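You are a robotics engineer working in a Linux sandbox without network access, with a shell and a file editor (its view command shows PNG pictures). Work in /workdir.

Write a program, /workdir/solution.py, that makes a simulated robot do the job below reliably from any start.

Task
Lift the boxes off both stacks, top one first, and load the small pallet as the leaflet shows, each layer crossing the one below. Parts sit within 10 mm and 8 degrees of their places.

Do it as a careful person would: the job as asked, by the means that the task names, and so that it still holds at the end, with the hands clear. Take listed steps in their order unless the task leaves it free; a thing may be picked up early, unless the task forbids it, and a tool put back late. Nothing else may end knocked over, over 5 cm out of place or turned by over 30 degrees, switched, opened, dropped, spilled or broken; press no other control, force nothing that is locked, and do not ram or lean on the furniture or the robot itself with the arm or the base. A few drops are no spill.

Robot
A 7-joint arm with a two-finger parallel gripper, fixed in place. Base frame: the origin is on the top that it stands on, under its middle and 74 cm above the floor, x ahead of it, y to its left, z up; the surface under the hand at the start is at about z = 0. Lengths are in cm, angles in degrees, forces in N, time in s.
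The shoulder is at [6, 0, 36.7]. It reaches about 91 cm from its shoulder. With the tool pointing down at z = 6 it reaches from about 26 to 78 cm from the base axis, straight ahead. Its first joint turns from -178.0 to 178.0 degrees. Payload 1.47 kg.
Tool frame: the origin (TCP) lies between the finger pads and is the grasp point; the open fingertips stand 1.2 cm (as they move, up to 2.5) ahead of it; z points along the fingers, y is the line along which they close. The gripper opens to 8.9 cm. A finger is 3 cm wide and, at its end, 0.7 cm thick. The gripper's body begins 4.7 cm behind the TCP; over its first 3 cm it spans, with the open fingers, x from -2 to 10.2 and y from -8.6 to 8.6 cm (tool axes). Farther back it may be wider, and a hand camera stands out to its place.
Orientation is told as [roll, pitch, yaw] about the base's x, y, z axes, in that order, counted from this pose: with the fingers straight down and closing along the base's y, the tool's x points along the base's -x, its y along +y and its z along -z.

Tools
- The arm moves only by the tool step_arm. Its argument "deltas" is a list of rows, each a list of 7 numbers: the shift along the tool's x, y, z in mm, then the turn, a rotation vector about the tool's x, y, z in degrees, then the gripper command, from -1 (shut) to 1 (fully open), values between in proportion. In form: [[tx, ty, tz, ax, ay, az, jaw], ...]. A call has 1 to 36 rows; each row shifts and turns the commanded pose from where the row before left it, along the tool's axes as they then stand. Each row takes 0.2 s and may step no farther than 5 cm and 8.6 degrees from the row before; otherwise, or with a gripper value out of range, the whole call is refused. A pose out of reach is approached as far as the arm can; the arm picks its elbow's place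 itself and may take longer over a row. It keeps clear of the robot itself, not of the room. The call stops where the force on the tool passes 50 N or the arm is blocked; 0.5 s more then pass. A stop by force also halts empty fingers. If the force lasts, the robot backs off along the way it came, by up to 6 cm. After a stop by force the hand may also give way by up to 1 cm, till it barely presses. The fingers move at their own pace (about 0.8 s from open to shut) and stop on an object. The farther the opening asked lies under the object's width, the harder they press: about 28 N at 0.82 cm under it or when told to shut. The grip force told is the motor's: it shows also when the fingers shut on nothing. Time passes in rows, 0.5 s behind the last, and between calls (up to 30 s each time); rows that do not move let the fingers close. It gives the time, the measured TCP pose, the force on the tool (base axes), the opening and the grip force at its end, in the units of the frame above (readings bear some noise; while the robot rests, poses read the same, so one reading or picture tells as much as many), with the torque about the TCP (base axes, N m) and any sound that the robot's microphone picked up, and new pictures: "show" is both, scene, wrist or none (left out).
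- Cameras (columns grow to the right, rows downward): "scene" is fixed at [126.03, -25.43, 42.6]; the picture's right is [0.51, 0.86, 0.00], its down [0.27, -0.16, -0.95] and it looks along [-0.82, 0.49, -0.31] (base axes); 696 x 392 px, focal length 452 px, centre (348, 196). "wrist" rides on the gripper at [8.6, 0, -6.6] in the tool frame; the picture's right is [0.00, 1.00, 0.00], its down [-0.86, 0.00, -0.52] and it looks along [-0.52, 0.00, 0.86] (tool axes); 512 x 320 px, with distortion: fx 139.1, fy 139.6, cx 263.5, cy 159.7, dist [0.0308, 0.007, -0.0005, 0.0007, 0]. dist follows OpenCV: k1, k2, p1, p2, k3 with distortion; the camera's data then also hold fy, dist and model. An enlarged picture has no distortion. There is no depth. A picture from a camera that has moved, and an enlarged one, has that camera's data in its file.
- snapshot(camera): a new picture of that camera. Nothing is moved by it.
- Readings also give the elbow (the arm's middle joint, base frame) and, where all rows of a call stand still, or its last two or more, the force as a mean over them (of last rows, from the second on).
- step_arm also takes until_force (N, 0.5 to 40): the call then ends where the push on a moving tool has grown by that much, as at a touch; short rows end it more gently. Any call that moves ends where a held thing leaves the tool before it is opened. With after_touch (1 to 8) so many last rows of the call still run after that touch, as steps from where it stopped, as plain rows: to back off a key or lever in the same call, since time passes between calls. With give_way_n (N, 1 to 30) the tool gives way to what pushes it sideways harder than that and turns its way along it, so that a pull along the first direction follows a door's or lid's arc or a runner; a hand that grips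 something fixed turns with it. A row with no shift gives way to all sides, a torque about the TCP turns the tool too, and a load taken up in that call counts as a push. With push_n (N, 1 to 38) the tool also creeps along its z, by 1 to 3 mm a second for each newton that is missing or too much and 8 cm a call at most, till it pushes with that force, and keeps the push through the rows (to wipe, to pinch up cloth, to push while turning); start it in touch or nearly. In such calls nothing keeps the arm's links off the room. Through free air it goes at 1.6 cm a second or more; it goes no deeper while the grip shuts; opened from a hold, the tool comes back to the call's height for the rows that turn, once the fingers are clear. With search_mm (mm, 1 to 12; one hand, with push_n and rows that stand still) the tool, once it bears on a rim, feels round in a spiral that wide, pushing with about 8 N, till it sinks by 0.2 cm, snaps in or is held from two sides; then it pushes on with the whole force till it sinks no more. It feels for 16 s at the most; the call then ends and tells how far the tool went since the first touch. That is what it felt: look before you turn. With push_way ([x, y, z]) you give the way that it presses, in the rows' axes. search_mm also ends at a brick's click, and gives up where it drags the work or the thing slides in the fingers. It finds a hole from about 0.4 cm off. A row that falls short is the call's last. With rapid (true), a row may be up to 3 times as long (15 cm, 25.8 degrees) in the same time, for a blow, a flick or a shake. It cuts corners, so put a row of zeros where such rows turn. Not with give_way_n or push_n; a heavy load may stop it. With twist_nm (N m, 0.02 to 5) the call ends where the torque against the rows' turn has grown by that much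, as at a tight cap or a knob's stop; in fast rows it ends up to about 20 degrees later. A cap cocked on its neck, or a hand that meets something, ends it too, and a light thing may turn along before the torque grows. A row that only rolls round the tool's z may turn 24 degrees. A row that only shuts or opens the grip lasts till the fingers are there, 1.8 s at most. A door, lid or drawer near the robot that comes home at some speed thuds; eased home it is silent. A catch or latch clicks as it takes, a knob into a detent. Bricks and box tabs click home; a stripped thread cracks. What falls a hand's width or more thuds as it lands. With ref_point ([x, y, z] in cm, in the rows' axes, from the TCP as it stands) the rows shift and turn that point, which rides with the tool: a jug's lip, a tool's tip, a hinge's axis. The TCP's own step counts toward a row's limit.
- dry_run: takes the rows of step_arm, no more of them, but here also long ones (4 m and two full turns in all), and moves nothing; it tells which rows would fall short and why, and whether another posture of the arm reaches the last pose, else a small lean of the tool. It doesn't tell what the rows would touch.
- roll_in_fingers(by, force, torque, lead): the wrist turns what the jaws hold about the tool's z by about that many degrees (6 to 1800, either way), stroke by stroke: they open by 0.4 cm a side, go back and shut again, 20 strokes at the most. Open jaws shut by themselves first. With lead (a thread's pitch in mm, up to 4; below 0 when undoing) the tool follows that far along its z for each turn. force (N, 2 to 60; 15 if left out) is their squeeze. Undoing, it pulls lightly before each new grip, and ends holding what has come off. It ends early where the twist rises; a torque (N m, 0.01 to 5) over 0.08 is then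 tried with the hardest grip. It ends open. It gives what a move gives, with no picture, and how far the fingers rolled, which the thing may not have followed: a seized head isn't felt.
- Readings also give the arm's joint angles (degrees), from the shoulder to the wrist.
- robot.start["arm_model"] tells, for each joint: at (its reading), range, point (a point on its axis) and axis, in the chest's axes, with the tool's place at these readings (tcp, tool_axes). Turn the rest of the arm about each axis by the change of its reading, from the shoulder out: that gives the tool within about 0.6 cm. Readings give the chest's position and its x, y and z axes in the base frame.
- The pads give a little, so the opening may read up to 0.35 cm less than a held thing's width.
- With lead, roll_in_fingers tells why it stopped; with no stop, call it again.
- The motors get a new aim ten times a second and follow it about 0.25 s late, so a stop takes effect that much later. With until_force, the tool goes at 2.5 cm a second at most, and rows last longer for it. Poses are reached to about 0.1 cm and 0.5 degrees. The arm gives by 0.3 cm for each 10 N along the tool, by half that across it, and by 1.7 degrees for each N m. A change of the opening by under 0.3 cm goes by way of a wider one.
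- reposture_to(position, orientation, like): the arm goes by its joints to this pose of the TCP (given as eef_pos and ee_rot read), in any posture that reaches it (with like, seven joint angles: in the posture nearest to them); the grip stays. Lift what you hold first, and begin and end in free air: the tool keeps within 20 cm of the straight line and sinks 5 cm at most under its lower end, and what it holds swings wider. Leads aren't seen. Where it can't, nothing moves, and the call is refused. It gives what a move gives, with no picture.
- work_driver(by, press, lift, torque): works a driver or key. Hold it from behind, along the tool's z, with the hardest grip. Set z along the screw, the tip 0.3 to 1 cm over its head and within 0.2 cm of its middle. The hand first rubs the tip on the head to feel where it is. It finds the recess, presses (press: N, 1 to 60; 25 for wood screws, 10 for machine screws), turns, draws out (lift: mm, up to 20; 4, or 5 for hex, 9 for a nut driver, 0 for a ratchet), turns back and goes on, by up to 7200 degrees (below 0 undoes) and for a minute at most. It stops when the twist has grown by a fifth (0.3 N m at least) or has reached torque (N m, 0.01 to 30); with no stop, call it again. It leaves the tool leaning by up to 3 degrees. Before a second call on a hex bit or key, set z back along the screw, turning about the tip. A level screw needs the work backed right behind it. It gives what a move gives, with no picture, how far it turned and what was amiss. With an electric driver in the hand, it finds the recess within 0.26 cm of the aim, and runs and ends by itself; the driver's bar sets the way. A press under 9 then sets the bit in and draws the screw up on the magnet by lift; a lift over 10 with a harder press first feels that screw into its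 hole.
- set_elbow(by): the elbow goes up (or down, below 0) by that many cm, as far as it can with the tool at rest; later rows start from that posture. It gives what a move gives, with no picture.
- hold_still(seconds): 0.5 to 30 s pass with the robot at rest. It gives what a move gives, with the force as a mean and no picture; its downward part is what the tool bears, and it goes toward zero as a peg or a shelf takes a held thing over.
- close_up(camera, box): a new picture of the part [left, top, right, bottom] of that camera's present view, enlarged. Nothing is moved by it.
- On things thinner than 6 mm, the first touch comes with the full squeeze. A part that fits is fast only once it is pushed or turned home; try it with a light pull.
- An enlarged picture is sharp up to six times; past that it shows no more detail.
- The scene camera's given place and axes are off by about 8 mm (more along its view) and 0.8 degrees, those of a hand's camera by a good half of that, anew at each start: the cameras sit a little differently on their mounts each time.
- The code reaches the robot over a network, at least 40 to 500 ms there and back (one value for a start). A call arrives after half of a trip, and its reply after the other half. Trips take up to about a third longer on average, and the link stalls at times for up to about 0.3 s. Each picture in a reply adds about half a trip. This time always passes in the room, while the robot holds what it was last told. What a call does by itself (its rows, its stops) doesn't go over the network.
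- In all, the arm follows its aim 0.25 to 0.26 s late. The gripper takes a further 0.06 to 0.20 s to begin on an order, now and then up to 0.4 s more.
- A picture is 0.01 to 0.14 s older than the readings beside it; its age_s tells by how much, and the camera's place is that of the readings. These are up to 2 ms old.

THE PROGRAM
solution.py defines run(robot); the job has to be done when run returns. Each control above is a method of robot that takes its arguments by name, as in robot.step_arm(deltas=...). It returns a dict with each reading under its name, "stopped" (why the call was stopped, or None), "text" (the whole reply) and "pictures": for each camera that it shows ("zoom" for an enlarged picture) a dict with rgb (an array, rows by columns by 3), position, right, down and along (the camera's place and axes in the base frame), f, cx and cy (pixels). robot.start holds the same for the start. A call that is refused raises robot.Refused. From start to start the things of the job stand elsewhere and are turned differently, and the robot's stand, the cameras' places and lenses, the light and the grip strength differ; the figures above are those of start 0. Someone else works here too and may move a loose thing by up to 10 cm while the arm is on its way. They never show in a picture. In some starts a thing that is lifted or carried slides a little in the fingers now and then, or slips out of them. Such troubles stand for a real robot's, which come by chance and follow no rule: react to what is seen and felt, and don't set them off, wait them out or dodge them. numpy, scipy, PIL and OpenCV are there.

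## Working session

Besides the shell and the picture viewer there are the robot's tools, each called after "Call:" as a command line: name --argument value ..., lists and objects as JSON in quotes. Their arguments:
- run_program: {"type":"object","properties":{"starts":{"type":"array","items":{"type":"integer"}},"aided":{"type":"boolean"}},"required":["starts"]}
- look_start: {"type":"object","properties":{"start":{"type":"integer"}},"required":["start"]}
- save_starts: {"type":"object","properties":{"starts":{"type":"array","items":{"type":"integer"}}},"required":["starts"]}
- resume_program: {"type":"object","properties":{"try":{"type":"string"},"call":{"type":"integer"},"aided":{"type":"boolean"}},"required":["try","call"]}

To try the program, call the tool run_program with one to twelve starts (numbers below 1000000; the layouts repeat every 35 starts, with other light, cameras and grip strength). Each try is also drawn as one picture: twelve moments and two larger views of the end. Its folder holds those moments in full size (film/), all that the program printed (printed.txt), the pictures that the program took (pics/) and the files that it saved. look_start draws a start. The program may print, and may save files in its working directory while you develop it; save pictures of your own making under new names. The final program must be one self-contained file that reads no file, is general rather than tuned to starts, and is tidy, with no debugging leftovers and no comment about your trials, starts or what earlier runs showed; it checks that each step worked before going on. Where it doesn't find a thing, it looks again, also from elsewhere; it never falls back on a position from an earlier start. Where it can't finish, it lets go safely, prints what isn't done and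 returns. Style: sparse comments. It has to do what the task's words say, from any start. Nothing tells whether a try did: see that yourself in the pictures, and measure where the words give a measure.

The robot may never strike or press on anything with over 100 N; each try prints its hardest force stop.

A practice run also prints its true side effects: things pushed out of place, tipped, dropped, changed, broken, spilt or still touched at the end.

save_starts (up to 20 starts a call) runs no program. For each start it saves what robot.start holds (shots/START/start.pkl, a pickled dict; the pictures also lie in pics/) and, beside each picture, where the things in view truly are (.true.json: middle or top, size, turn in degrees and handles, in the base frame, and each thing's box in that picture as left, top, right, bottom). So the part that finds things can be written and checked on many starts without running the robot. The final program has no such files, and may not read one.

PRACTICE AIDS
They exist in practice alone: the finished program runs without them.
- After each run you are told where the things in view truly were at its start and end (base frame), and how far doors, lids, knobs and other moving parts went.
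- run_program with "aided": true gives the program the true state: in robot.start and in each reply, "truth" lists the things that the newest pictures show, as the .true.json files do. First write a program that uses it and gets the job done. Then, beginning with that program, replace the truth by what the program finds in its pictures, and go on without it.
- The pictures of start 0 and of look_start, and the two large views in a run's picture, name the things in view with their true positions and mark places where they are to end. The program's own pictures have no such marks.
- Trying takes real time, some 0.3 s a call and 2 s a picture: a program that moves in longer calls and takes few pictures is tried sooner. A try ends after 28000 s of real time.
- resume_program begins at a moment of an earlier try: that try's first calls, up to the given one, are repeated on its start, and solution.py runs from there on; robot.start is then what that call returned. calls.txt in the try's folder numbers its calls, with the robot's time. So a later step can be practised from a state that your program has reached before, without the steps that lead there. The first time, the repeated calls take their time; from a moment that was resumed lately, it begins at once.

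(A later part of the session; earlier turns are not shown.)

Call:
run_program --starts '[354,374,375,376,377,378,379,380,381,382,383,384]' --aided false

```text
start 354: the program ran to its end; ended at 500 s after 299 calls; force stops 0; side effects: none; picture: runs/036_start354/film.png
truly, at the start (base frame, cm): wide flat box middle [27.9, -23.1, 16.9], turned 67.0 degrees; brown gearbox box middle [25.9, -27.3, 12.0], turned 156.0 degrees; brown gearbox box middle [29.8, -18.8, 12.0], turned 155.0 degrees; brown gearbox box middle [54.7, 23.6, 12.0], turned -178.0 degrees; brown gearbox box middle [68.2, 33.7, 12.0], turned 116.0 degrees; white coupling box middle [25.7, -27.3, 7.2], turned 156.0 degrees; white coupling box middle [29.6, -18.7, 7.2], turned 156.0 degrees; white coupling box middle [54.5, 23.4, 7.2], turned -178.0 degrees; white coupling box middle [68.3, 33.6, 7.2], turned 115.0 degrees; green filter box middle [25.9, -27.4, 2.4], turned 155.0 degrees; green filter box middle [30.0, -18.7, 2.4], turned 155.0 degrees; green filter box middle [54.4, 23.5, 2.4], turned -178.0 degrees; green filter box middle [68.3, 33.4, 2.4], turned 117.0 degrees; pallet load leaflet middle [37.0, 37.7, 13.3], turned 55.0 degrees; small pallet middle [42.4, 2.8, 1.6], turned 45.0 degrees
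truly, at the end (base frame, cm): wide flat box middle [42.4, 2.9, 5.6], turned 134.0 degrees; brown gearbox box middle [49.4, 0.4, 10.4], turned -135.0 degrees; brown gearbox box middle [35.7, 5.8, 10.4], turned -135.0 degrees; brown gearbox box middle [40.0, -4.0, 10.4], turned 135.0 degrees; brown gearbox box middle [45.2, 9.8, 10.4], turned 135.0 degrees; white coupling box middle [49.5, 5.6, 15.2], turned 135.0 degrees; white coupling box middle [39.9, 10.0, 15.2], turned -135.0 degrees; white coupling box middle [45.1, -4.0, 15.2], turned 45.0 degrees; green filter box middle [49.6, 0.4, 20.0], turned -135.0 degrees; green filter box middle [35.7, 5.6, 20.0], turned -135.0 degrees; green filter box middle [39.8, -3.9, 20.0], turned 135.0 degrees; green filter box middle [45.3, 9.8, 20.0], turned 135.0 degrees; small pallet middle [42.5, 2.8, 1.6], turned 45.0 degrees

start 374: the program ran to its end; ended at 610 s after 366 calls; force stops 0; side effects: none; picture: runs/036_start374/film.png
truly, at the start (base frame, cm): wide flat box middle [4.5, -39.6, 16.9], turned -15.0 degrees; brown gearbox box middle [0.0, -38.2, 12.0], turned 74.0 degrees; brown gearbox box middle [9.0, -40.8, 12.0], turned 73.0 degrees; brown gearbox box middle [45.6, -24.5, 12.0], turned -85.0 degrees; brown gearbox box middle [62.4, -34.3, 12.0], turned -70.0 degrees; white coupling box middle [0.0, -38.0, 7.2], turned 74.0 degrees; white coupling box middle [9.1, -40.7, 7.2], turned 74.0 degrees; white coupling box middle [45.7, -24.7, 7.2], turned -86.0 degrees; white coupling box middle [62.3, -34.2, 7.2], turned -70.0 degrees; green filter box middle [-0.1, -38.2, 2.4], turned 73.0 degrees; green filter box middle [9.1, -41.0, 2.4], turned 73.0 degrees; green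 filter box middle [45.6, -24.7, 2.4], turned -85.0 degrees; green filter box middle [62.3, -33.9, 2.4], turned -69.0 degrees
truly, at the end (base frame, cm): wide flat box middle [27.0, -28.0, 5.6], turned 90.0 degrees; brown gearbox box middle [23.9, -21.3, 10.4], turned -180.0 degrees; brown gearbox box middle [20.3, -31.2, 10.4], turned 90.0 degrees; brown gearbox box middle [33.8, -25.0, 10.4], turned -90.0 degrees; brown gearbox box middle [29.9, -34.8, 10.4], turned 0.0 degrees; white coupling box middle [30.0, -21.4, 15.2], turned -180.0 degrees; white coupling box middle [24.0, -34.9, 15.2], turned 180.0 degrees; white coupling box middle [33.7, -31.2, 15.2], turned -90.0 degrees; white coupling box middle [20.3, -24.8, 15.2], turned -90.0 degrees; green filter box middle [29.9, -34.9, 20.0], turned 180.0 degrees; green filter box middle [20.3, -31.2, 20.0], turned 90.0 degrees; green filter box middle [33.9, -24.9, 20.0], turned -90.0 degrees; green filter box middle [23.9, -21.3, 20.0], turned 0.0 degrees; small pallet middle [27.0, -28.2, 1.6], turned 0.0 degrees

start 375: the program ran to its end; ended at 590 s after 303 calls; force stops 0; side effects: none; picture: runs/036_start375/film.png
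truly, at the start (base frame, cm): wide flat box middle [32.5, 16.9, 16.9], turned 101.0 degrees; brown gearbox box middle [33.2, 12.3, 12.0], turned -170.0 degrees; brown gearbox box middle [31.7, 21.5, 12.0], turned -171.0 degrees; brown gearbox box middle [16.4, 64.4, 12.0], turned 166.0 degrees; brown gearbox box middle [19.0, 79.5, 12.0], turned -139.0 degrees; white coupling box middle [33.1, 12.2, 7.2], turned -170.0 degrees; white coupling box middle [31.4, 21.5, 7.2], turned -170.0 degrees; white coupling box middle [16.1, 64.3, 7.2], turned 166.0 degrees; white coupling box middle [19.1, 79.7, 7.2], turned -140.0 degrees; green filter box middle [33.3, 12.2, 2.4], turned -171.0 degrees; green filter box middle [31.8, 21.7, 2.4], turned -171.0 degrees; green filter box middle [16.1, 64.4, 2.4], turned 166.0 degrees; green filter box middle [19.3, 79.8, 2.4], turned -139.0 degrees; small pallet middle [18.0, 42.0, 1.6], turned 90.0 degrees; pallet load leaflet middle [-14.1, 53.8, 13.3], turned 85.0 degrees
truly, at the end (base frame, cm): wide flat box middle [17.6, 41.9, 5.6], turned 180.0 degrees; brown gearbox box middle [24.7, 44.9, 10.4], turned -90.0 degrees; brown gearbox box middle [11.3, 38.9, 10.4], turned -90.0 degrees; brown gearbox box middle [14.9, 48.7, 10.4], turned 180.0 degrees; brown gearbox box middle [21.1, 35.2, 10.4], turned 180.0 degrees; white coupling box middle [24.8, 38.8, 15.2], turned -90.0 degrees; white coupling box middle [11.2, 45.0, 15.2], turned -90.0 degrees; white coupling box middle [21.0, 48.7, 15.2], turned 180.0 degrees; white coupling box middle [15.1, 35.2, 15.2], turned -180.0 degrees; green filter box middle [24.6, 45.0, 20.0], turned -90.0 degrees; green filter box middle [11.2, 38.8, 20.0], turned -90.0 degrees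; green filter box middle [14.9, 48.7, 20.0], turned 180.0 degrees; green filter box middle [21.2, 35.2, 20.0], turned 180.0 degrees; small pallet middle [18.1, 42.0, 1.6], turned 90.0 degrees

start 376: the program ran to its end; ended at 598 s after 300 calls; force stops 0; side effects: none; picture: runs/036_start376/film.png
truly, at the start (base frame, cm): wide flat box middle [21.9, -17.2, 16.9], turned 67.0 degrees; brown gearbox box middle [19.9, -21.4, 12.0], turned 156.0 degrees; brown gearbox box middle [23.8, -12.9, 12.0], turned 155.0 degrees; brown gearbox box middle [57.3, 18.5, 12.0], turned -44.0 degrees; brown gearbox box middle [69.3, 27.7, 12.0], turned 75.0 degrees; white coupling box middle [19.8, -21.4, 7.2], turned 156.0 degrees; white coupling box middle [23.7, -12.8, 7.2], turned 156.0 degrees; white coupling box middle [57.6, 18.4, 7.2], turned -44.0 degrees; white coupling box middle [69.3, 27.6, 7.2], turned 74.0 degrees; green filter box middle [19.9, -21.5, 2.4], turned 155.0 degrees; green filter box middle [24.0, -12.8, 2.4], turned 154.0 degrees; green filter box middle [57.6, 18.4, 2.4], turned -44.0 degrees; green filter box middle [69.2, 27.3, 2.4], turned 76.0 degrees; small pallet middle [42.4, 2.8, 1.6], turned 45.0 degrees
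truly, at the end (base frame, cm): wide flat box middle [42.5, 2.9, 5.6], turned 45.0 degrees; brown gearbox box middle [39.8, -4.0, 10.4], turned 135.0 degrees; brown gearbox box middle [35.4, 5.4, 10.4], turned -135.0 degrees; brown gearbox box middle [45.0, 9.7, 10.4], turned -45.0 degrees; brown gearbox box middle [49.4, 0.3, 10.4], turned 45.0 degrees; white coupling box middle [49.3, 5.5, 15.2], turned -45.0 degrees; white coupling box middle [39.9, 9.7, 15.2], turned -135.0 degrees; white coupling box middle [35.4, 0.3, 15.2], turned -45.0 degrees; white coupling box middle [45.1, -4.2, 15.2], turned 45.0 degrees; green filter box middle [39.7, -4.1, 20.0], turned 135.0 degrees; green filter box middle [35.4, 5.3, 20.0], turned -135.0 degrees; green filter box middle [45.0, 9.7, 20.0], turned -45.0 degrees; green filter box middle [49.4, 0.3, 20.0], turned 45.0 degrees; small pallet middle [42.5, 2.8, 1.6], turned 45.0 degrees

start 377: the program ran to its end; ended at 533 s after 304 calls; force stops 0; side effects: none; picture: runs/036_start377/film.png
truly, at the start (base frame, cm): wide flat box middle [27.1, -7.6, 16.9], turned -27.0 degrees; brown gearbox box middle [23.0, -5.4, 12.0], turned 63.0 degrees; brown gearbox box middle [31.2, -9.8, 12.0], turned 61.0 degrees; brown gearbox box middle [58.2, -38.9, 12.0], turned -18.0 degrees; brown gearbox box middle [69.4, -52.4, 12.0], turned -51.0 degrees; white coupling box middle [23.0, -5.2, 7.2], turned 63.0 degrees; white coupling box middle [31.4, -9.6, 7.2], turned 63.0 degrees; white coupling box middle [58.5, -38.9, 7.2], turned -18.0 degrees; white coupling box middle [69.2, -52.3, 7.2], turned -52.0 degrees; green filter box middle [22.9, -5.4, 2.4], turned 62.0 degrees; green filter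 box middle [31.3, -10.0, 2.4], turned 61.0 degrees; green filter box middle [58.5, -38.9, 2.4], turned -18.0 degrees; green filter box middle [69.1, -52.1, 2.4], turned -50.0 degrees
truly, at the end (base frame, cm): wide flat box middle [38.1, -28.6, 5.6], turned -45.0 degrees; brown gearbox box middle [40.7, -21.4, 10.4], turned -45.0 degrees; brown gearbox box middle [45.1, -30.7, 10.4], turned 45.0 degrees; brown gearbox box middle [35.6, -35.4, 10.4], turned -45.0 degrees; brown gearbox box middle [31.2, -25.6, 10.4], turned 45.0 degrees; white coupling box middle [45.0, -25.8, 15.2], turned 135.0 degrees; white coupling box middle [40.8, -35.2, 15.2], turned 45.0 degrees; white coupling box middle [31.3, -31.1, 15.2], turned -45.0 degrees; white coupling box middle [35.3, -21.5, 15.2], turned -135.0 degrees; green filter box middle [31.2, -25.7, 20.0], turned 46.0 degrees; green filter box middle [45.1, -30.8, 20.0], turned 45.0 degrees; green filter box middle [40.8, -21.5, 20.0], turned -45.0 degrees; green filter box middle [35.5, -35.3, 20.0], turned -45.0 degrees; small pallet middle [38.1, -28.4, 1.6], turned -45.0 degrees

start 378: the program ran to its end; ended at 562 s after 301 calls; force stops 0; side effects: none; picture: runs/036_start378/film.png
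truly, at the start (base frame, cm): wide flat box middle [30.4, -7.6, 16.9], turned -11.0 degrees; brown gearbox box middle [25.9, -6.5, 12.0], turned 78.0 degrees; brown gearbox box middle [35.0, -8.5, 12.0], turned 77.0 degrees; brown gearbox box middle [74.1, -22.2, 12.0], turned 85.0 degrees; brown gearbox box middle [87.6, -6.7, 12.0], turned 94.0 degrees; white coupling box middle [25.8, -6.4, 7.2], turned 78.0 degrees; white coupling box middle [35.1, -8.3, 7.2], turned 78.0 degrees; white coupling box middle [74.0, -22.0, 7.2], turned 85.0 degrees; white coupling box middle [87.7, -6.8, 7.2], turned 94.0 degrees; green filter box middle [25.8, -6.5, 2.4], turned 77.0 degrees; green filter box middle [35.1, -8.7, 2.4], turned 77.0 degrees; green filter box middle [74.0, -22.0, 2.4], turned 86.0 degrees; green filter box middle [87.6, -7.1, 2.4], turned 95.0 degrees; small pallet middle [57.0, -13.0, 1.6], turned 0.0 degrees
truly, at the end (base frame, cm): wide flat box middle [57.1, -12.7, 5.6], turned 0.0 degrees; brown gearbox box middle [53.9, -6.3, 10.4], turned -180.0 degrees; brown gearbox box middle [60.1, -19.9, 10.4], turned 0.0 degrees; brown gearbox box middle [63.8, -9.9, 10.4], turned 90.0 degrees; brown gearbox box middle [50.3, -16.0, 10.4], turned 90.0 degrees; white coupling box middle [60.1, -6.2, 15.2], turned 0.0 degrees; white coupling box middle [54.1, -19.8, 15.2], turned 0.0 degrees; white coupling box middle [63.8, -15.9, 15.2], turned 90.0 degrees; white coupling box middle [50.3, -9.8, 15.2], turned 90.0 degrees; green filter box middle [59.7, -19.8, 20.0], turned 0.0 degrees; green filter box middle [54.2, -6.3, 20.0], turned 0.0 degrees; green filter box middle [50.2, -15.9, 20.0], turned 90.0 degrees; green filter box middle [63.7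, -9.9, 20.0], turned 90.0 degrees; small pallet middle [57.0, -13.0, 1.6], turned 0.0 degrees

start 379: the program ran to its end; ended at 593 s after 349 calls; force stops 0; side effects: none; picture: runs/036_start379/film.png
truly, at the start (base frame, cm): wide flat box middle [25.0, 22.7, 16.9], turned -2.0 degrees; brown gearbox box middle [20.3, 23.0, 12.0], turned 87.0 degrees; brown gearbox box middle [29.7, 22.5, 12.0], turned 86.0 degrees; brown gearbox box middle [72.5, 14.0, 12.0], turned -9.0 degrees; brown gearbox box middle [87.2, 14.0, 12.0], turned 100.0 degrees; white coupling box middle [20.3, 23.2, 7.2], turned 87.0 degrees; white coupling box middle [29.7, 22.7, 7.2], turned 87.0 degrees; white coupling box middle [72.8, 14.1, 7.2], turned -10.0 degrees; white coupling box middle [87.3, 13.8, 7.2], turned 100.0 degrees; green filter box middle [20.3, 23.0, 2.4], turned 86.0 degrees; green filter box middle [29.8, 22.3, 2.4], turned 86.0 degrees; green filter box middle [72.8, 14.1, 2.4], turned -9.0 degrees; green filter box middle [87.3, 13.6, 2.4], turned 101.0 degrees; pallet load leaflet middle [70.4, 43.2, 13.3], turned -11.0 degrees; small pallet middle [52.0, 12.0, 1.6], turned 0.0 degrees
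truly, at the end (base frame, cm): wide flat box middle [51.9, 11.6, 5.6], turned -1.0 degrees; brown gearbox box middle [58.7, 15.1, 10.4], turned 90.0 degrees; brown gearbox box middle [54.9, 5.1, 10.4], turned 0.0 degrees; brown gearbox box middle [48.9, 18.6, 10.4], turned 0.0 degrees; brown gearbox box middle [45.2, 9.0, 10.4], turned 90.0 degrees; white coupling box middle [45.2, 15.1, 15.2], turned -90.0 degrees; white coupling box middle [58.7, 8.6, 15.2], turned 90.0 degrees; white coupling box middle [54.8, 18.6, 15.2], turned 0.0 degrees; white coupling box middle [49.0, 5.1, 15.2], turned 180.0 degrees; green filter box middle [45.2, 9.0, 20.0], turned 90.0 degrees; green filter box middle [54.9, 5.1, 20.0], turned 0.0 degrees; green filter box middle [48.7, 18.6, 20.0], turned 0.0 degrees; green filter box middle [58.6, 14.7, 20.0], turned 90.0 degrees; small pallet middle [52.0, 11.8, 1.6], turned 0.0 degrees

start 380: the program ran to its end; ended at 562 s after 294 calls; force stops 0; side effects: none; picture: runs/036_start380/film.png
truly, at the start (base frame, cm): wide flat box middle [37.9, 5.5, 16.9], turned 110.0 degrees; brown gearbox box middle [39.4, 1.1, 12.0], turned -160.0 degrees; brown gearbox box middle [36.3, 9.9, 12.0], turned -161.0 degrees; brown gearbox box middle [40.8, 56.6, 12.0], turned -137.0 degrees; brown gearbox box middle [21.4, 65.4, 12.0], turned -125.0 degrees; white coupling box middle [39.3, 0.9, 7.2], turned -160.0 degrees; white coupling box middle [36.1, 9.8, 7.2], turned -160.0 degrees; white coupling box middle [40.7, 56.3, 7.2], turned -137.0 degrees; white coupling box middle [21.4, 65.5, 7.2], turned -126.0 degrees; green filter box middle [39.4, 1.0, 2.4], turned -161.0 degrees; green filter box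 middle [36.4, 10.1, 2.4], turned -162.0 degrees; green filter box middle [40.6, 56.4, 2.4], turned -137.0 degrees; green filter box middle [21.6, 65.7, 2.4], turned -125.0 degrees; small pallet middle [28.0, 32.0, 1.6], turned 90.0 degrees
truly, at the end (base frame, cm): wide flat box middle [27.9, 32.1, 5.6], turned -180.0 degrees; brown gearbox box middle [21.3, 29.1, 10.4], turned -89.0 degrees; brown gearbox box middle [24.9, 38.8, 10.4], turned 180.0 degrees; brown gearbox box middle [34.7, 35.2, 10.4], turned -90.0 degrees; brown gearbox box middle [31.1, 25.3, 10.4], turned 180.0 degrees; white coupling box middle [34.9, 29.0, 15.2], turned -90.0 degrees; white coupling box middle [31.0, 38.8, 15.2], turned -179.0 degrees; white coupling box middle [21.3, 34.9, 15.2], turned -90.0 degrees; green filter box middle [21.2, 28.9, 20.0], turned -90.0 degrees; green filter box middle [24.9, 38.9, 20.0], turned 180.0 degrees; green filter box middle [34.7, 35.1, 20.0], turned -90.0 degrees; green filter box middle [31.0, 25.3, 20.0], turned -180.0 degrees; small pallet middle [28.1, 32.0, 1.6], turned 90.0 degrees

start 381: the program ran to its end; ended at 479 s after 307 calls; force stops 0; side effects: none; picture: runs/036_start381/film.png
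truly, at the start (base frame, cm): wide flat box middle [30.9, 6.4, 16.9], turned 89.0 degrees; brown gearbox box middle [31.1, 11.1, 12.0], turned 177.0 degrees; brown gearbox box middle [30.3, 51.6, 12.0], turned -18.0 degrees; brown gearbox box middle [25.2, 66.8, 12.0], turned -51.0 degrees; white coupling box middle [30.6, 1.7, 7.2], turned 179.0 degrees; white coupling box middle [30.8, 11.1, 7.2], turned 179.0 degrees; white coupling box middle [30.6, 51.7, 7.2], turned -19.0 degrees; white coupling box middle [25.1, 66.9, 7.2], turned -52.0 degrees; green filter box middle [30.8, 1.7, 2.4], turned 178.0 degrees; green filter box middle [31.2, 11.3, 2.4], turned 177.0 degrees; green filter box middle [30.6, 51.6, 2.4], turned -18.0 degrees; green filter box middle [25.0, 67.1, 2.4], turned -50.0 degrees
truly, at the end (base frame, cm): wide flat box middle [28.3, 32.0, 5.6], turned 90.0 degrees; brown gearbox box middle [34.7, 34.9, 10.4], turned -90.0 degrees; brown gearbox box middle [31.1, 25.2, 10.4], turned -180.0 degrees; brown gearbox box middle [24.8, 38.7, 10.4], turned 0.0 degrees; brown gearbox box middle [21.3, 28.9, 10.4], turned -90.0 degrees; white coupling box middle [21.2, 34.8, 15.2], turned -90.0 degrees; white coupling box middle [31.1, 38.8, 15.2], turned 0.0 degrees; white coupling box middle [34.8, 29.0, 15.2], turned -90.0 degrees; green filter box middle [34.7, 34.9, 20.0], turned -90.0 degrees; green filter box middle [31.0, 25.2, 20.0], turned -180.0 degrees; green filter box middle [24.9, 38.7, 20.0], turned 0.0 degrees; green filter box middle [21.3, 29.1, 20.0], turned -90.0 degrees; small pallet middle [28.1, 32.0, 1.6], turned 90.0 degrees

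start 382: the program ran to its end; ended at 536 s after 334 calls; force stops 0; side effects: none; picture: runs/036_start382/film.png
truly, at the start (base frame, cm): wide flat box middle [30.2, 6.9, 16.9], turned 13.0 degrees; brown gearbox box middle [25.6, 6.0, 12.0], turned 102.0 degrees; brown gearbox box middle [34.7, 7.9, 12.0], turned 101.0 degrees; brown gearbox box middle [59.8, -14.6, 12.0], turned -20.0 degrees; brown gearbox box middle [82.1, 9.5, 12.0], turned -60.0 degrees; white coupling box middle [25.5, 6.1, 7.2], turned 102.0 degrees; white coupling box middle [34.7, 8.1, 7.2], turned 102.0 degrees; white coupling box middle [60.1, -14.6, 7.2], turned -21.0 degrees; white coupling box middle [82.0, 9.6, 7.2], turned -60.0 degrees; green filter box middle [25.5, 6.0, 2.4], turned 101.0 degrees; green filter box middle [34.9, 7.8, 2.4], turned 101.0 degrees; green filter box middle [60.1, -14.6, 2.4], turned -20.0 degrees; green filter box middle [81.9, 9.8, 2.4], turned -59.0 degrees; small pallet middle [52.0, 2.0, 1.6], turned 0.0 degrees
truly, at the end (base frame, cm): wide flat box middle [51.9, 2.2, 5.6], turned 0.0 degrees; brown gearbox box middle [48.6, 8.7, 10.4], turned 0.0 degrees; brown gearbox box middle [45.1, -1.2, 10.4], turned 91.0 degrees; brown gearbox box middle [55.2, -4.8, 10.4], turned 0.0 degrees; brown gearbox box middle [58.7, 5.0, 10.4], turned -90.0 degrees; white coupling box middle [54.7, 8.8, 15.2], turned -179.0 degrees; white coupling box middle [45.1, 4.9, 15.2], turned 90.0 degrees; white coupling box middle [48.8, -4.8, 15.2], turned 0.0 degrees; white coupling box middle [58.8, -1.3, 15.2], turned -89.0 degrees; green filter box middle [55.0, -4.4, 20.0], turned 0.0 degrees; green filter box middle [58.5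, 5.0, 20.0], turned 90.0 degrees; green filter box middle [48.7, 8.8, 20.0], turned 0.0 degrees; green filter box middle [45.3, -1.3, 20.0], turned -89.0 degrees; small pallet middle [52.0, 2.1, 1.6], turned 0.0 degrees

start 383: the program ran to its end; ended at 854 s after 416 calls; force stops 0; side effects: none; picture: runs/036_start383/film.png
truly, at the start (base frame, cm): wide flat box middle [31.7, -3.8, 16.9], turned -77.0 degrees; brown gearbox box middle [32.7, -8.4, 12.0], turned 11.0 degrees; brown gearbox box middle [60.2, -39.6, 12.0], turned -144.0 degrees; brown gearbox box middle [69.0, -52.9, 12.0], turned -10.0 degrees; white coupling box middle [32.9, -8.4, 7.2], turned 13.0 degrees; white coupling box middle [60.0, -39.9, 7.2], turned -145.0 degrees; white coupling box middle [68.9, -52.9, 7.2], turned -11.0 degrees; green filter box middle [32.5, -8.6, 2.4], turned 11.0 degrees; green filter box middle [60.0, -39.8, 2.4], turned -144.0 degrees; green filter box middle [68.7, -52.8, 2.4], turned -9.0 degrees
truly, at the end (base frame, cm): wide flat box middle [45.1, -28.3, 5.6], turned -45.0 degrees; brown gearbox box middle [42.7, -35.2, 10.4], turned -45.0 degrees; brown gearbox box middle [47.9, -21.5, 10.4], turned -45.0 degrees; brown gearbox box middle [52.3, -31.0, 10.4], turned -135.0 degrees; brown gearbox box middle [38.5, -25.8, 10.4], turned 45.0 degrees; white coupling box middle [52.1, -25.6, 15.2], turned -45.0 degrees; white coupling box middle [38.5, -31.1, 15.2], turned -45.0 degrees; white coupling box middle [48.0, -35.3, 15.2], turned -135.0 degrees; white coupling box middle [42.7, -21.4, 15.2], turned 45.0 degrees; green filter box middle [38.4, -25.6, 20.0], turned 44.0 degrees; green filter box middle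 [48.0, -21.5, 20.0], turned -45.0 degrees; green filter box middle [52.3, -31.0, 20.0], turned -135.0 degrees; green filter box middle [42.8, -35.3, 20.0], turned -45.0 degrees; small pallet middle [45.4, -28.2, 1.6], turned -45.0 degrees

start 384: the program ran to its end; ended at 514 s after 296 calls; force stops 0; side effects: none; picture: runs/036_start384/film.png
truly, at the start (base frame, cm): wide flat box middle [29.4, 21.7, 16.9], turned 20.0 degrees; brown gearbox box middle [25.0, 20.2, 12.0], turned 109.0 degrees; brown gearbox box middle [33.8, 23.2, 12.0], turned 108.0 degrees; brown gearbox box middle [76.4, 0.2, 12.0], turned 88.0 degrees; brown gearbox box middle [88.0, 14.6, 12.0], turned 20.0 degrees; white coupling box middle [24.8, 20.3, 7.2], turned 109.0 degrees; white coupling box middle [33.8, 23.4, 7.2], turned 109.0 degrees; white coupling box middle [76.2, 0.4, 7.2], turned 88.0 degrees; white coupling box middle [87.9, 14.5, 7.2], turned 20.0 degrees; green filter box middle [24.9, 20.2, 2.4], turned 108.0 degrees; green filter box middle [34.0, 23.1, 2.4], turned 108.0 degrees; green filter box middle [76.3, 0.5, 2.4], turned 88.0 degrees; green filter box middle [87.6, 14.5, 2.4], turned 21.0 degrees
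truly, at the end (base frame, cm): wide flat box middle [52.1, 11.9, 5.6], turned -1.0 degrees; brown gearbox box middle [49.3, 18.6, 10.4], turned 0.0 degrees; brown gearbox box middle [55.3, 5.1, 10.4], turned 0.0 degrees; brown gearbox box middle [58.9, 15.1, 10.4], turned 90.0 degrees; brown gearbox box middle [45.4, 8.9, 10.4], turned 90.0 degrees; white coupling box middle [55.1, 18.6, 15.2], turned 180.0 degrees; white coupling box middle [48.9, 5.1, 15.2], turned 0.0 degrees; white coupling box middle [58.8, 8.8, 15.2], turned 90.0 degrees; white coupling box middle [45.3, 15.0, 15.2], turned 90.0 degrees; green filter box middle [45.3, 8.8, 20.0], turned 90.0 degrees; green filter box middle [48.8, 18.5, 20.0], turned 0.0 degrees; green filter box middle [58.8, 14.8, 20.0], turned 90.0 degrees; green filter box middle [55.3, 5.1, 20.0], turned 0.0 degrees; small pallet middle [52.0, 11.9, 1.6], turned 0.0 degrees
```

```bash
cd /workdir && md5sum solution.py tmp/solution_run036.py && ls runs | grep '^036' && for d in runs/036_start*; do echo "== $d"; wc -l $d/calls.txt; cat $d/printed.txt | tail -n 8; done; ls runs/036_start383
```

```text
88792d386e89c6240551973b46668116  solution.py
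88792d386e89c6240551973b46668116  tmp/solution_run036.py
036_start354
036_start374
036_start375
036_start376
036_start377
036_start378
036_start379
036_start380
036_start381
036_start382
036_start383
036_start384
== runs/036_start354
299 runs/036_start354/calls.txt
== runs/036_start374
363 runs/036_start374/calls.txt
== runs/036_start375
303 runs/036_start375/calls.txt
== runs/036_start376
300 runs/036_start376/calls.txt
== runs/036_start377
304 runs/036_start377/calls.txt
== runs/036_start378
301 runs/036_start378/calls.txt
== runs/036_start379
349 runs/036_start379/calls.txt
== runs/036_start380
294 runs/036_start380/calls.txt
== runs/036_start381
307 runs/036_start381/calls.txt
== runs/036_start382
334 runs/036_start382/calls.txt
== runs/036_start383
416 runs/036_start383/calls.txt
== runs/036_start384
296 runs/036_start384/calls.txt
calls.txt
film
film.png
pics
printed.txt
solution.py
```

```bash
cd /workdir && head -n 40 runs/036_start383/calls.txt | cut -c1-220; ls runs/036_start383/pics | head; ls runs/036_start383/pics | wc -l
```

```text
1 3.7 s reposture_to
2 4.1 s close_up
3 17.4 s reposture_to
4 17.8 s close_up
5 21.3 s reposture_to
6 21.7 s close_up
7 25.2 s reposture_to
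8 25.6 s close_up
9 29.5 s reposture_to
10 29.8 s close_up
11 33.3 s reposture_to
12 33.7 s close_up
13 49.2 s reposture_to
14 49.6 s close_up
15 52.0 s reposture_to
16 52.4 s close_up
17 59.2 s reposture_to
18 59.6 s close_up
19 61.1 s reposture_to
20 61.5 s close_up
21 64.0 s reposture_to
22 64.4 s close_up
23 65.9 s reposture_to
24 66.3 s close_up
25 70.6 s reposture_to
26 72.9 s reposture_to
27 74.2 s step_arm
28 76.1 s step_arm
29 77.3 s step_arm
30 77.7 s close_up
31 81.4 s step_arm
32 83.6 s step_arm
33 85.6 s step_arm
34 87.4 s step_arm
35 87.8 s close_up
36 91.5 s step_arm
37 91.8 s close_up
38 94.3 s step_arm
39 97.6 s step_arm
40 98.9 s step_arm
000_scene.json
000_scene.png
000_wrist.json
000_wrist.png
002_zoom.json
002_zoom.png
005_zoom.json
005_zoom.png
007_zoom.json
007_zoom.png
256
```

View /workdir/runs/036_start383/film.png

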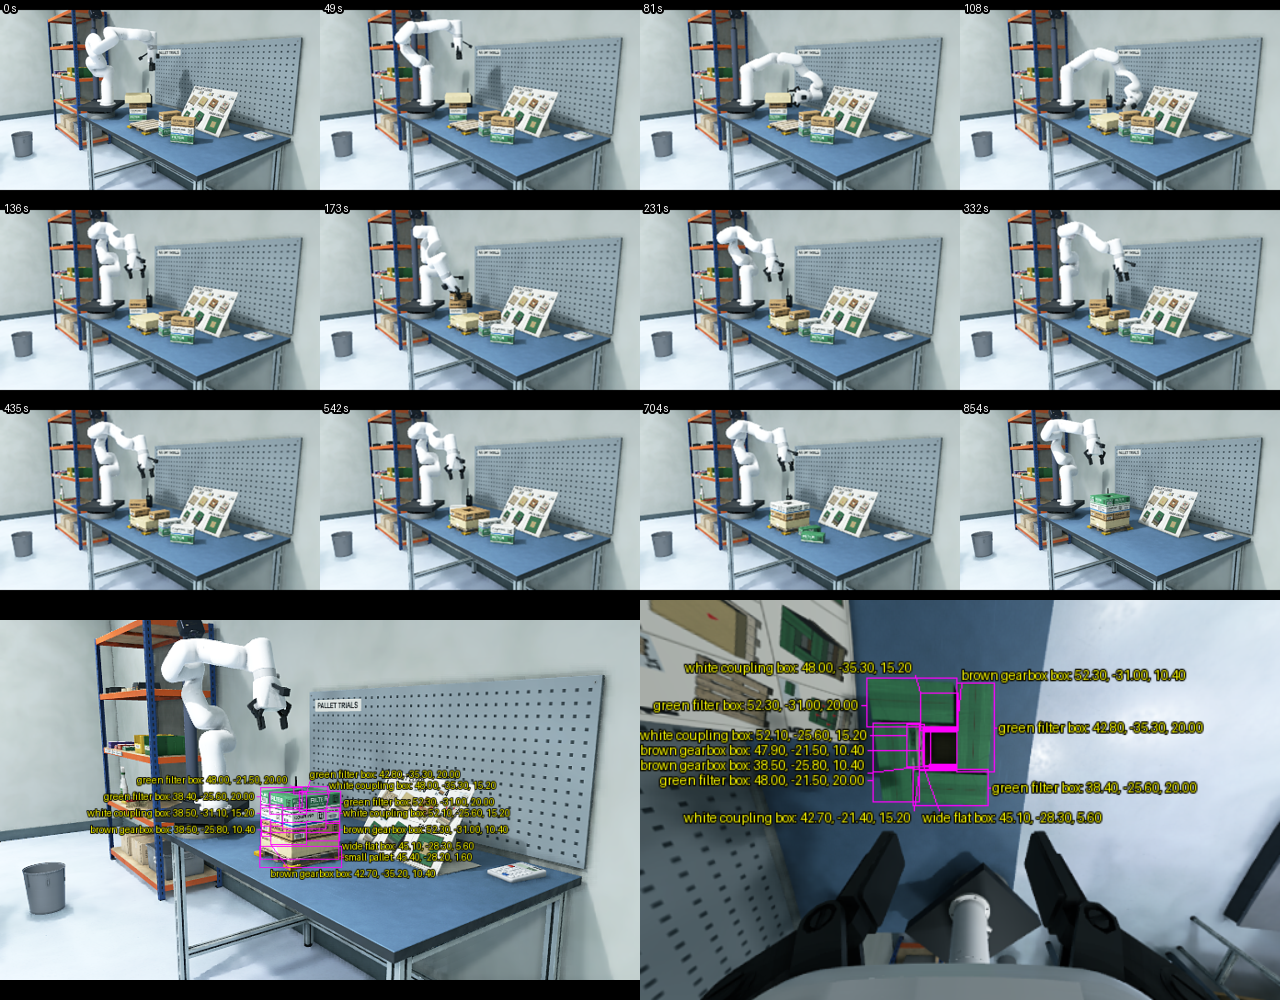

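```bash
cd /workdir && sed -n 1,420p solution.py
```

```text
"""Loads the small pallet as its leaflet shows: the wide box, then three crossed pinwheels.

Lengths are in cm, angles in degrees, poses are 4 x 4 matrices in the base frame.
"""
import collections
import contextlib
import functools
import itertools

import cv2
import numpy as np
from scipy import ndimage, optimize
from scipy.spatial.transform import Rotation

CARTON = (13.0, 5.6, 4.8)
SIZES = {'pallet': (20.0, 20.0, 3.1), 'leaflet': (42.0, 30.5, 0.4), 'wide': (19.0, 19.0, 5.0),
         'brown': CARTON, 'white': CARTON, 'green': CARTON}
LID, FLANK = (12.7, 5.5, 4.7), (18.7, 4.8, 5.0)   # a carton's top and the wide box's side, less their round edges
WEIGHTS = {'brown': 3.6, 'white': 2.3, 'green': 1.0}
LAYERS = {'brown': -1, 'white': 1, 'green': -1}   # from the bottom up, with the way that each pinwheel turns
ORDER = ['wide', *LAYERS]
GAP = 0.5                                         # between the cartons of a layer
OPEN, RELEASE = 8.9, 8.0                          # openings: the widest, and the one that lets a carton go
FAR = 79                                          # from the shoulder; beyond it the arm has to lie low
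SHOULDER = np.array([6.0, 0.0, 36.7])
DOWN = np.diag([-1.0, 1.0, -1.0, 1.0])


class Trouble(Exception):
    """A step did not work out."""


# ---------------------------------------------------------------- geometry

def shift(x=0.0, y=0.0, z=0.0):
    pose = np.eye(4)
    pose[:3, 3] = x, y, z
    return pose


def turn(axis, angle):
    i, j = {'x': (1, 2), 'y': (2, 0), 'z': (0, 1)}[axis]
    c, s = np.cos(np.radians(angle)), np.sin(np.radians(angle))
    pose = np.eye(4)
    pose[[i, i, j, j], [i, j, i, j]] = c, -s, s, c
    return pose


def nudge(six):
    """Poses from shifts and rotation vectors."""
    pose = np.tile(np.eye(4), (*six.shape[:-1], 1, 1))
    pose[..., :3, 3], pose[..., :3, :3] = six[..., :3], Rotation.from_rotvec(six[..., 3:], degrees=True).as_matrix()
    return pose


inv = np.linalg.inv
# The turns that bring each side of a box up: top, bottom, flanks, ends.
SIDES = np.array([turn('x', angle) for angle in (0, 180, 90, -90)] + [turn('y', angle) for angle in (90, -90)])


def apply(pose, points):
    return points @ np.swapaxes(pose[..., :3, :3], -1, -2) + pose[..., None, :3, 3]


def yaw_of(pose):
    return np.degrees(np.arctan2(pose[1, 0], pose[0, 0]))


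def tilt_of(pose):
    return np.degrees(np.arccos(np.clip(pose[2, 2], -1, 1)))


def bearing(point):
    return np.degrees(np.arctan2(point[1] - SHOULDER[1], point[0] - SHOULDER[0]))


def wrap(angle, period=360):
    return (angle + period / 2) % period - period / 2


def either_way(*values):
    return [0] + [sign * value for value in values for sign in (1, -1)]


def around(point, angle, reach):
    """The spot on the table that lies so far from the shoulder, so many degrees aside of the point."""
    return (shift(SHOULDER[0]) @ turn('z', bearing(point) + angle) @ shift(reach))[:3, 3]


def radius(points):
    return np.linalg.norm((points - SHOULDER)[..., :2], axis=-1)


def raised(pose, height):
    """The pose, lifted to that height if it lies lower."""
    return shift(z=max(0.0, height - pose[2, 3])) @ pose


def difference(a, b):
    """Shift (base axes) and rotation vector (axes of a) from poses a to poses b."""
    spin = Rotation.from_matrix(np.swapaxes(a[..., :3, :3], -1, -2) @ b[..., :3, :3])
    return b[..., :3, 3] - a[..., :3, 3], spin.as_rotvec(degrees=True)


def steps_needed(a, b, step, swing):
    way, spin = difference(a, b)
    return max(np.linalg.norm(way, axis=-1).max() / step, np.linalg.norm(spin, axis=-1).max() / swing)


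def between(a, b, share):
    way, spin = difference(a, b)
    pose = a.copy()
    pose[..., :3, 3] += way * share
    pose[..., :3, :3] = a[..., :3, :3] @ Rotation.from_rotvec(spin * share, degrees=True).as_matrix()
    return pose


def line(*stops, count=5):
    return np.array([between(a, b, share) for a, b in zip(stops, stops[1:]) for share in np.linspace(0, 1, count)])


def plane(xs, ys, height):
    x, y = np.meshgrid(xs, ys)
    return np.stack([x, y, np.full(x.shape, float(height))], -1)


GROUND = plane(np.arange(-130, 130), np.arange(-130, 130), 0)


class Block:
    def __init__(self, kind, pose, size=None, end_seen=0):
        self.kind, self.pose, self.end_seen = kind, pose, end_seen
        self.half = np.array(SIZES[kind] if size is None else size) / 2
        self.balked = []   # the slants at which the hand met something on its way to this box

    @property
    def centre(self):
        return self.pose[:3, 3]

    @property
    def top(self):
        return self.centre[2] + np.abs(self.pose[2, :3]) @ self.half

    @property
    def tumbled(self):
        return tilt_of(self.pose) > 35

    def distance(self, points):
        out = np.abs((points - self.centre) @ self.pose[:3, :3]) - self.half
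        return np.linalg.norm(np.maximum(out, 0), axis=-1) + np.minimum(out.max(-1), 0)

    def hides(self, eye, points):
        """Which of the points have this block between them and the eye."""
        start = (eye - self.centre) @ self.pose[:3, :3]
        rays = (points - eye) @ self.pose[:3, :3] + 1e-9
        a, b = (-self.half - start) / rays, (self.half - start) / rays
        return np.maximum(np.minimum(a, b).max(-1), 0) < np.minimum(np.maximum(a, b).min(-1), 0.99)

    def skin(self, counts=(5, 3, 2)):
        grid = itertools.product(*(np.linspace(-1, 1, n) for n in counts))
        return np.array(list(grid)) * self.half


# ---------------------------------------------------------------- the robot's shape

STAND = [Block('plate', shift(0.2, 3.8, 5), (29.4, 35.2, 10)),
         Block('post', shift(-10, 16, 50), (8, 8, 100))]
TRUNK = Block('trunk', shift(6, 0, 27), (13, 13, 34))


def tip_ahead(opening):
    """How far the fingertips stand ahead of the TCP; they swing on 5.5 cm links."""
    return np.sqrt(5.5 ** 2 - (opening / 2 - 0.9) ** 2) - 3.0


def hand_spheres(opening):
    """Rows of x, y, z and radius in the tool frame."""
    h, t, shut = opening / 2, tip_ahead(opening), OPEN - opening
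    finger = [(1.15, h + .33, t - .33, .33), (1.15, h + .33, t - 1.8, .33), (1.15, h + .33, t - 3.3, .33),
              (.55, h + .65, t - 1.4, .62), (.55, h + .65, t - 2.9, .62), (.7, h + .7, t - 4.3, .8),
              (.4, h + 2.5, t - 6.1, 1.0), (.2, 7.85 - .36 * shut, -6.5 + .42 * shut, .8)]
    fingers = [(sx * x, sy * y, z, r) for x, y, z, r in finger for sx in (-1, 1) for sy in (-1, 1)]
    body = [(0, y, -6.6, 2.2) for y in (-4.2, 0, 4.2)] + [(x, y, -10.3, 2.9) for x in (-1.1, 1.1) for y in (-3, 3)]
    camera = [(9.2, 0, -7.6, 2.4), (6, 0, -10.5, 1.5)]
    wrist = [(0, -4.6, -14.8, 2.8), (0, 0, -15, 4.8), (0, 0, -19, 5.2), (0, 0, -23, 5), (0, 0, -27, 5)]
    ridge = [(-4, y, -9.6, 1.2) for y in (-2, 0, 2)]
    return np.array(fingers + body + camera + ridge + wrist)


PADS, BEHIND_PADS, HOUSING = slice(24), slice(24, None), slice(32, None)   # parts of those rows
CAMERA = np.array([[8.6, 0, -6.6]])


class Room:
    """What the arm has to keep clear of: the things of the job, and all that stays where it is."""

    def __init__(self):
        self.things, self.fixtures = [], list(STAND)
        self.table = Block('table', np.eye(4), (400, 400, 400))
        self.bare = np.zeros(GROUND.shape[:2], bool)   # where its top has been seen

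    def of_kind(self, kind):
        return [thing for thing in self.things if thing.kind == kind]

    def blocks(self, *but):
        return self.fixtures + [thing for thing in self.things if thing not in but]

    def after(self, box):
        """The boxes of later layers."""
        return [thing for thing in self.things if thing.kind in ORDER[ORDER.index(box.kind) + 1:]]

    def beneath(self, box):
        return [thing for thing in self.after(box) if box.distance(np.append(thing.centre[:2], box.centre[2])) < 0]

    def covered(self, thing):
        above = apply(thing.pose, thing.skin((5, 3, 1)) * (0.8, 0.7, 0) + (0, 0, thing.half[2] + 1.5))
        return not thing.tumbled and (self.distance(above, [thing]) < 0).any()

    def open_places(self, box):
        """A few places, well within the table, with room for this carton and for the hand; the best first."""
        free, inside = ndimage.distance_transform_edt(ndimage.binary_dilation(self.bare)), -self.table.distance(GROUND)
        fit = (free > 8) & (inside > 10) & (np.abs(radius(GROUND) - 54) < 18)
        spots, safe = GROUND[fit] + (0, 0, 2.4), np.minimum(free[fit], 12) + np.minimum(inside[fit], 28) / 2
        below, above = (np.min([block.distance(spots + (0, 0, z)) for block in self.blocks(box)], 0) for z in (0, 18))
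        roomy = np.minimum(below, 14) + np.minimum(above, 24) / 2
        order = np.argsort(box.distance(spots) / 15 + np.abs(radius(spots) - 54) / 8 - roomy - safe)
        spots, places = spots[order][below[order] > 8.5], []
        while len(spots) and len(places) < 6:
            places.append(shift(*spots[0]) @ turn('z', bearing(spots[0])))
            spots = spots[np.linalg.norm(spots - spots[0], axis=1) > 8]
        return places

    def skyline(self):
        return max([10.0] + [thing.top for thing in self.things])

    def distance(self, points, but=()):
        gap = points[..., 2].copy()
        for block in self.blocks(*but):
            near = np.linalg.norm(points - block.centre, axis=-1) < np.linalg.norm(block.half) + 12
            gap[near] = np.minimum(gap[near], block.distance(points[near]))
        return gap

    def clearance(self, poses, spheres, but=()):
        """The least gap for each pose of the spheres."""
        points = apply(poses, spheres[..., :3])
        return (np.minimum(self.distance(points, but), TRUNK.distance(points)) - spheres[..., 3]).min(-1)


class Kinematics:
    """The arm's model; every method works on many postures at once."""
    REACH, WRIST_OFFSET, WRIST_BEHIND = 64.88, 7.6, 24.7

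    def __init__(self, start):
        model, chest = start['arm_model'], np.array([0, 0, SHOULDER[2]])
        self.at, self.limits = np.array(model['at']), np.array(model['range'])
        self.points = np.array(model['point']) + chest
        self.axes = np.array(model['axis']) / np.linalg.norm(model['axis'], axis=1)[:, None]
        self.tool = shift(*(model['tcp'] + chest))
        self.tool[:3, :3] = Rotation.from_matrix(np.transpose(model['tool_axes'])).as_matrix()

    def forward(self, q):
        chain, points, axes = np.tile(np.eye(4), (len(q), 1, 1)), [], []
        for point, axis, angle in zip(self.points, self.axes, np.radians(q - self.at).T):
            points.append(chain[:, :3, :3] @ point + chain[:, :3, 3])
            axes.append(chain[:, :3, :3] @ axis)
            k, angle = np.cross(np.eye(3), axis), angle[:, None, None]
            chain[:, :3, :3] = chain[:, :3, :3] @ (np.eye(3) + np.sin(angle) * k + (1 - np.cos(angle)) * k @ k)
            chain[:, :3, 3] = points[-1] - chain[:, :3, :3] @ point
        return chain @ self.tool, np.stack(points, 1), np.stack(axes, 1)

    def approach(self, q, goal, rounds, like=None):
        """Least-motion steps toward the goal, as the arm itself takes them. Gives postures and misses."""
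        for _ in range(rounds):
            tool, points, axes = self.forward(q)
            way, spin = difference(tool, goal)
            error = np.hstack([way / 30, np.radians(np.einsum('nij,nj->ni', tool[:, :3, :3], spin))])
            cols = np.concatenate([np.cross(axes, tool[:, None, :3, 3] - points) / 30, axes], 2)
            rows = cols.transpose(0, 2, 1)
            drift = np.zeros_like(q) if like is None else 0.2 * np.radians(like - q)
            wanted = error[..., None] - rows @ drift[..., None]
            step = np.degrees(drift + (cols @ np.linalg.solve(rows @ cols + 3e-4 * np.eye(6), wanted))[..., 0])
            q = q + step / np.maximum(1, np.abs(step).max(1, keepdims=True) / 20)
            q = np.clip(q, self.limits[:, 0], self.limits[:, 1])
        return q, 30 * np.linalg.norm(error, axis=1)

    def solve(self, goals, seeds):
        q, _ = self.approach(seeds, goals, 30, like=seeds)
        return self.approach(q, goals, 12)

    def follow(self, q, stops):
        """Postures along straight moves through stops (candidates x stops x 4 x 4), and the worst miss."""
        trail, worst, here = [q], np.zeros(len(q)), self.forward(q)[0]
        for stop in np.swapaxes(stops, 0, 1):
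            count = int(steps_needed(here, stop, 3, 8)) + 1
            for i in range(count):
                q, miss = self.approach(q, between(here, stop, (i + 1) / count), 4)
                trail.append(q)
                worst = np.maximum(worst, miss)
            here = stop
        return np.stack(trail, 1), worst

    def spare_reach(self, goals):
        """By how much the outstretched arm would overshoot these poses."""
        local = apply(inv(goals), SHOULDER[None])[..., 0, :]
        across = np.hypot(local[..., 0], local[..., 1]) - self.WRIST_OFFSET
        return self.REACH - np.hypot(across, local[..., 2] + self.WRIST_BEHIND)

    def ease(self, trail, room, spheres=None, but=()):
        """The least room, in cm, that the links have along each trail; 5 degrees from a stop count as 1."""
        q = trail.reshape(-1, 7)
        tool, points, axes = self.forward(q)
        elbow, wrist = points[:, 3], points[:, 4]
        upper = np.stack([SHOULDER + (elbow - SHOULDER) * s for s in (0.35, 0.7, 1)], 1)
        fore = np.stack([wrist - axes[:, 4] * back for back in (0, 7, 14, 21, 28)], 1)
        bulge = fore[:, :3] - 4.5 * axes[:, None, 5]
        hand = hand_spheres(OPEN)[HOUSING][:9]
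        hand_points = apply(tool, hand[:, :3])
        to_links = np.linalg.norm(hand_points[:, :, None] - np.hstack([upper, fore[:, 1:]])[:, None], axis=-1)
        gaps = [room.distance(upper).min(1) - 7, room.distance(fore).min(1) - 4.8, room.distance(bulge).min(1) - 4,
                TRUNK.distance(fore[:, :3]).min(1) - 5, (to_links.min(2) - hand[:, 3]).min(1) - 5.5,
                np.minimum(q - self.limits[:, 0], self.limits[:, 1] - q).min(1) / 5 - 1]
        if spheres is not None:
            gaps.append(room.clearance(tool, spheres, but))
        return np.min(gaps, axis=0).reshape(trail.shape[:2]).min(1)


# ---------------------------------------------------------------- moving

class Arm:
    def __init__(self, robot, room):
        self.robot, self.room = robot, room
        self.model = Kinematics(robot.start)
        self.reading = robot.start
        self.aim, self.jaw = self.pose, OPEN

    @property
    def pose(self):
        pose = shift(*self.reading['eef_pos'])
        pose[:3, :3] = Rotation.from_euler('xyz', self.reading['ee_rot'], degrees=True).as_matrix()
        return pose @ DOWN

    @property
    def joints(self):
        return np.array([self.reading['joint angles']], float)

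    @property
    def opening(self):
        return self.reading['opening']

    def rows(self, poses, jaws):
        rows = []
        for here, there, jaw in zip([self.aim] + poses, poses, jaws):
            way, spin = difference(here, there)
            rows.append([float(v) for v in (*(10 * way @ here[:3, :3]), *spin, 2 * jaw / OPEN - 1)])
        return rows

    def play(self, poses, jaws=None, **options):
        """One row for each pose. Tells whether all of them ran."""
        jaws = [self.jaw] * len(poses) if jaws is None else jaws
        for i in range(0, len(poses), 36):
            part, openings = poses[i:i + 36], jaws[i:i + 36]
            self.reading = self.robot.step_arm(deltas=self.rows(part, openings), **options)
            self.aim, self.jaw = part[-1], openings[-1]
            if self.reading['stopped'] or steps_needed(self.pose, self.aim, 1, 3) > 1:
                self.aim = self.pose
                return False
        return True

    def spaced(self, stops, step):
        """Poses through the stops, at most a step apart, that start and end gently."""
        stops = [self.aim, *stops]
        marks = np.cumsum([0] + [steps_needed(a, b, step, min(7, 3 * step)) + 1e-6 for a, b in zip(stops, stops[1:])])
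        poses = []
        for a, b, begin, end in zip(stops, stops[1:], marks, marks[1:]):
            ticks = [begin]
            while ticks[-1] < end:
                ticks.append(ticks[-1] + min(1, 0.35 + 0.5 * min(ticks[-1], marks[-1] - ticks[-1])))
            poses += [between(a, b, (tick - begin) / (ticks[-1] - begin)) for tick in ticks[1:]]
        return poses

    def move(self, *stops, step=3.5, **options):
        return self.play(self.spaced(stops, step), **options)

    def go(self, *stops, **options):
        if not self.move(*stops, **options):
            raise Trouble(f"a move ended short ({self.reading['stopped'] or 'out of reach'})")

    def settle(self, goal):
        """Takes out what is left between the goal and the measured pose."""
        if 1 < steps_needed(self.pose, goal, 0.12, 0.5) < 6:
            self.play([goal @ inv(self.pose) @ self.aim] * 2)

    def grip(self, opening):
        self.play([self.aim], [opening])

    def holds(self, width):
        return self.jaw == 0 and width - 0.6 < self.opening < width + 2.2

    def at_height(self, pose, height):
        """The pose lifted to that height, and drawn in or out as far as the arm's reach asks."""
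        pose, outward = raised(pose, height), turn('z', bearing(pose[:3, 3]))[:3, 0]
        for _ in range(15):
            spare = self.model.spare_reach(pose)
            pose = shift(*(outward * (int(spare > 44) - int(spare < 1)))) @ pose
        return pose

    def seeds(self, goal, sideways=False):
        """First guesses of the posture, elbow up."""
        heading = bearing(apply(goal, np.array([[0, 0, -self.model.WRIST_BEHIND]]))[0])
        wrists = itertools.product((-100, 0, 100), (-90, 90)) if sideways else [(0, wrap(heading - yaw_of(goal)))]
        return np.array([[heading - j3 / 2, 15, j3, 105, j5, 70, j7] for j5, j7 in wrists for j3 in (0, -50, 50)])

    def options(self, routes, sideways=False):
        """Ways for the arm to follow the routes: which route each is for, and its trail of postures."""
        seeds = [self.seeds(route[0], sideways) for route in routes]
        which = np.repeat(np.arange(len(routes)), len(seeds[0]))
        routes = np.array(routes)[which]
        q, miss = self.model.solve(routes[:, 0], np.vstack(seeds))
        fits = miss < 0.1
        if not fits.any():
```

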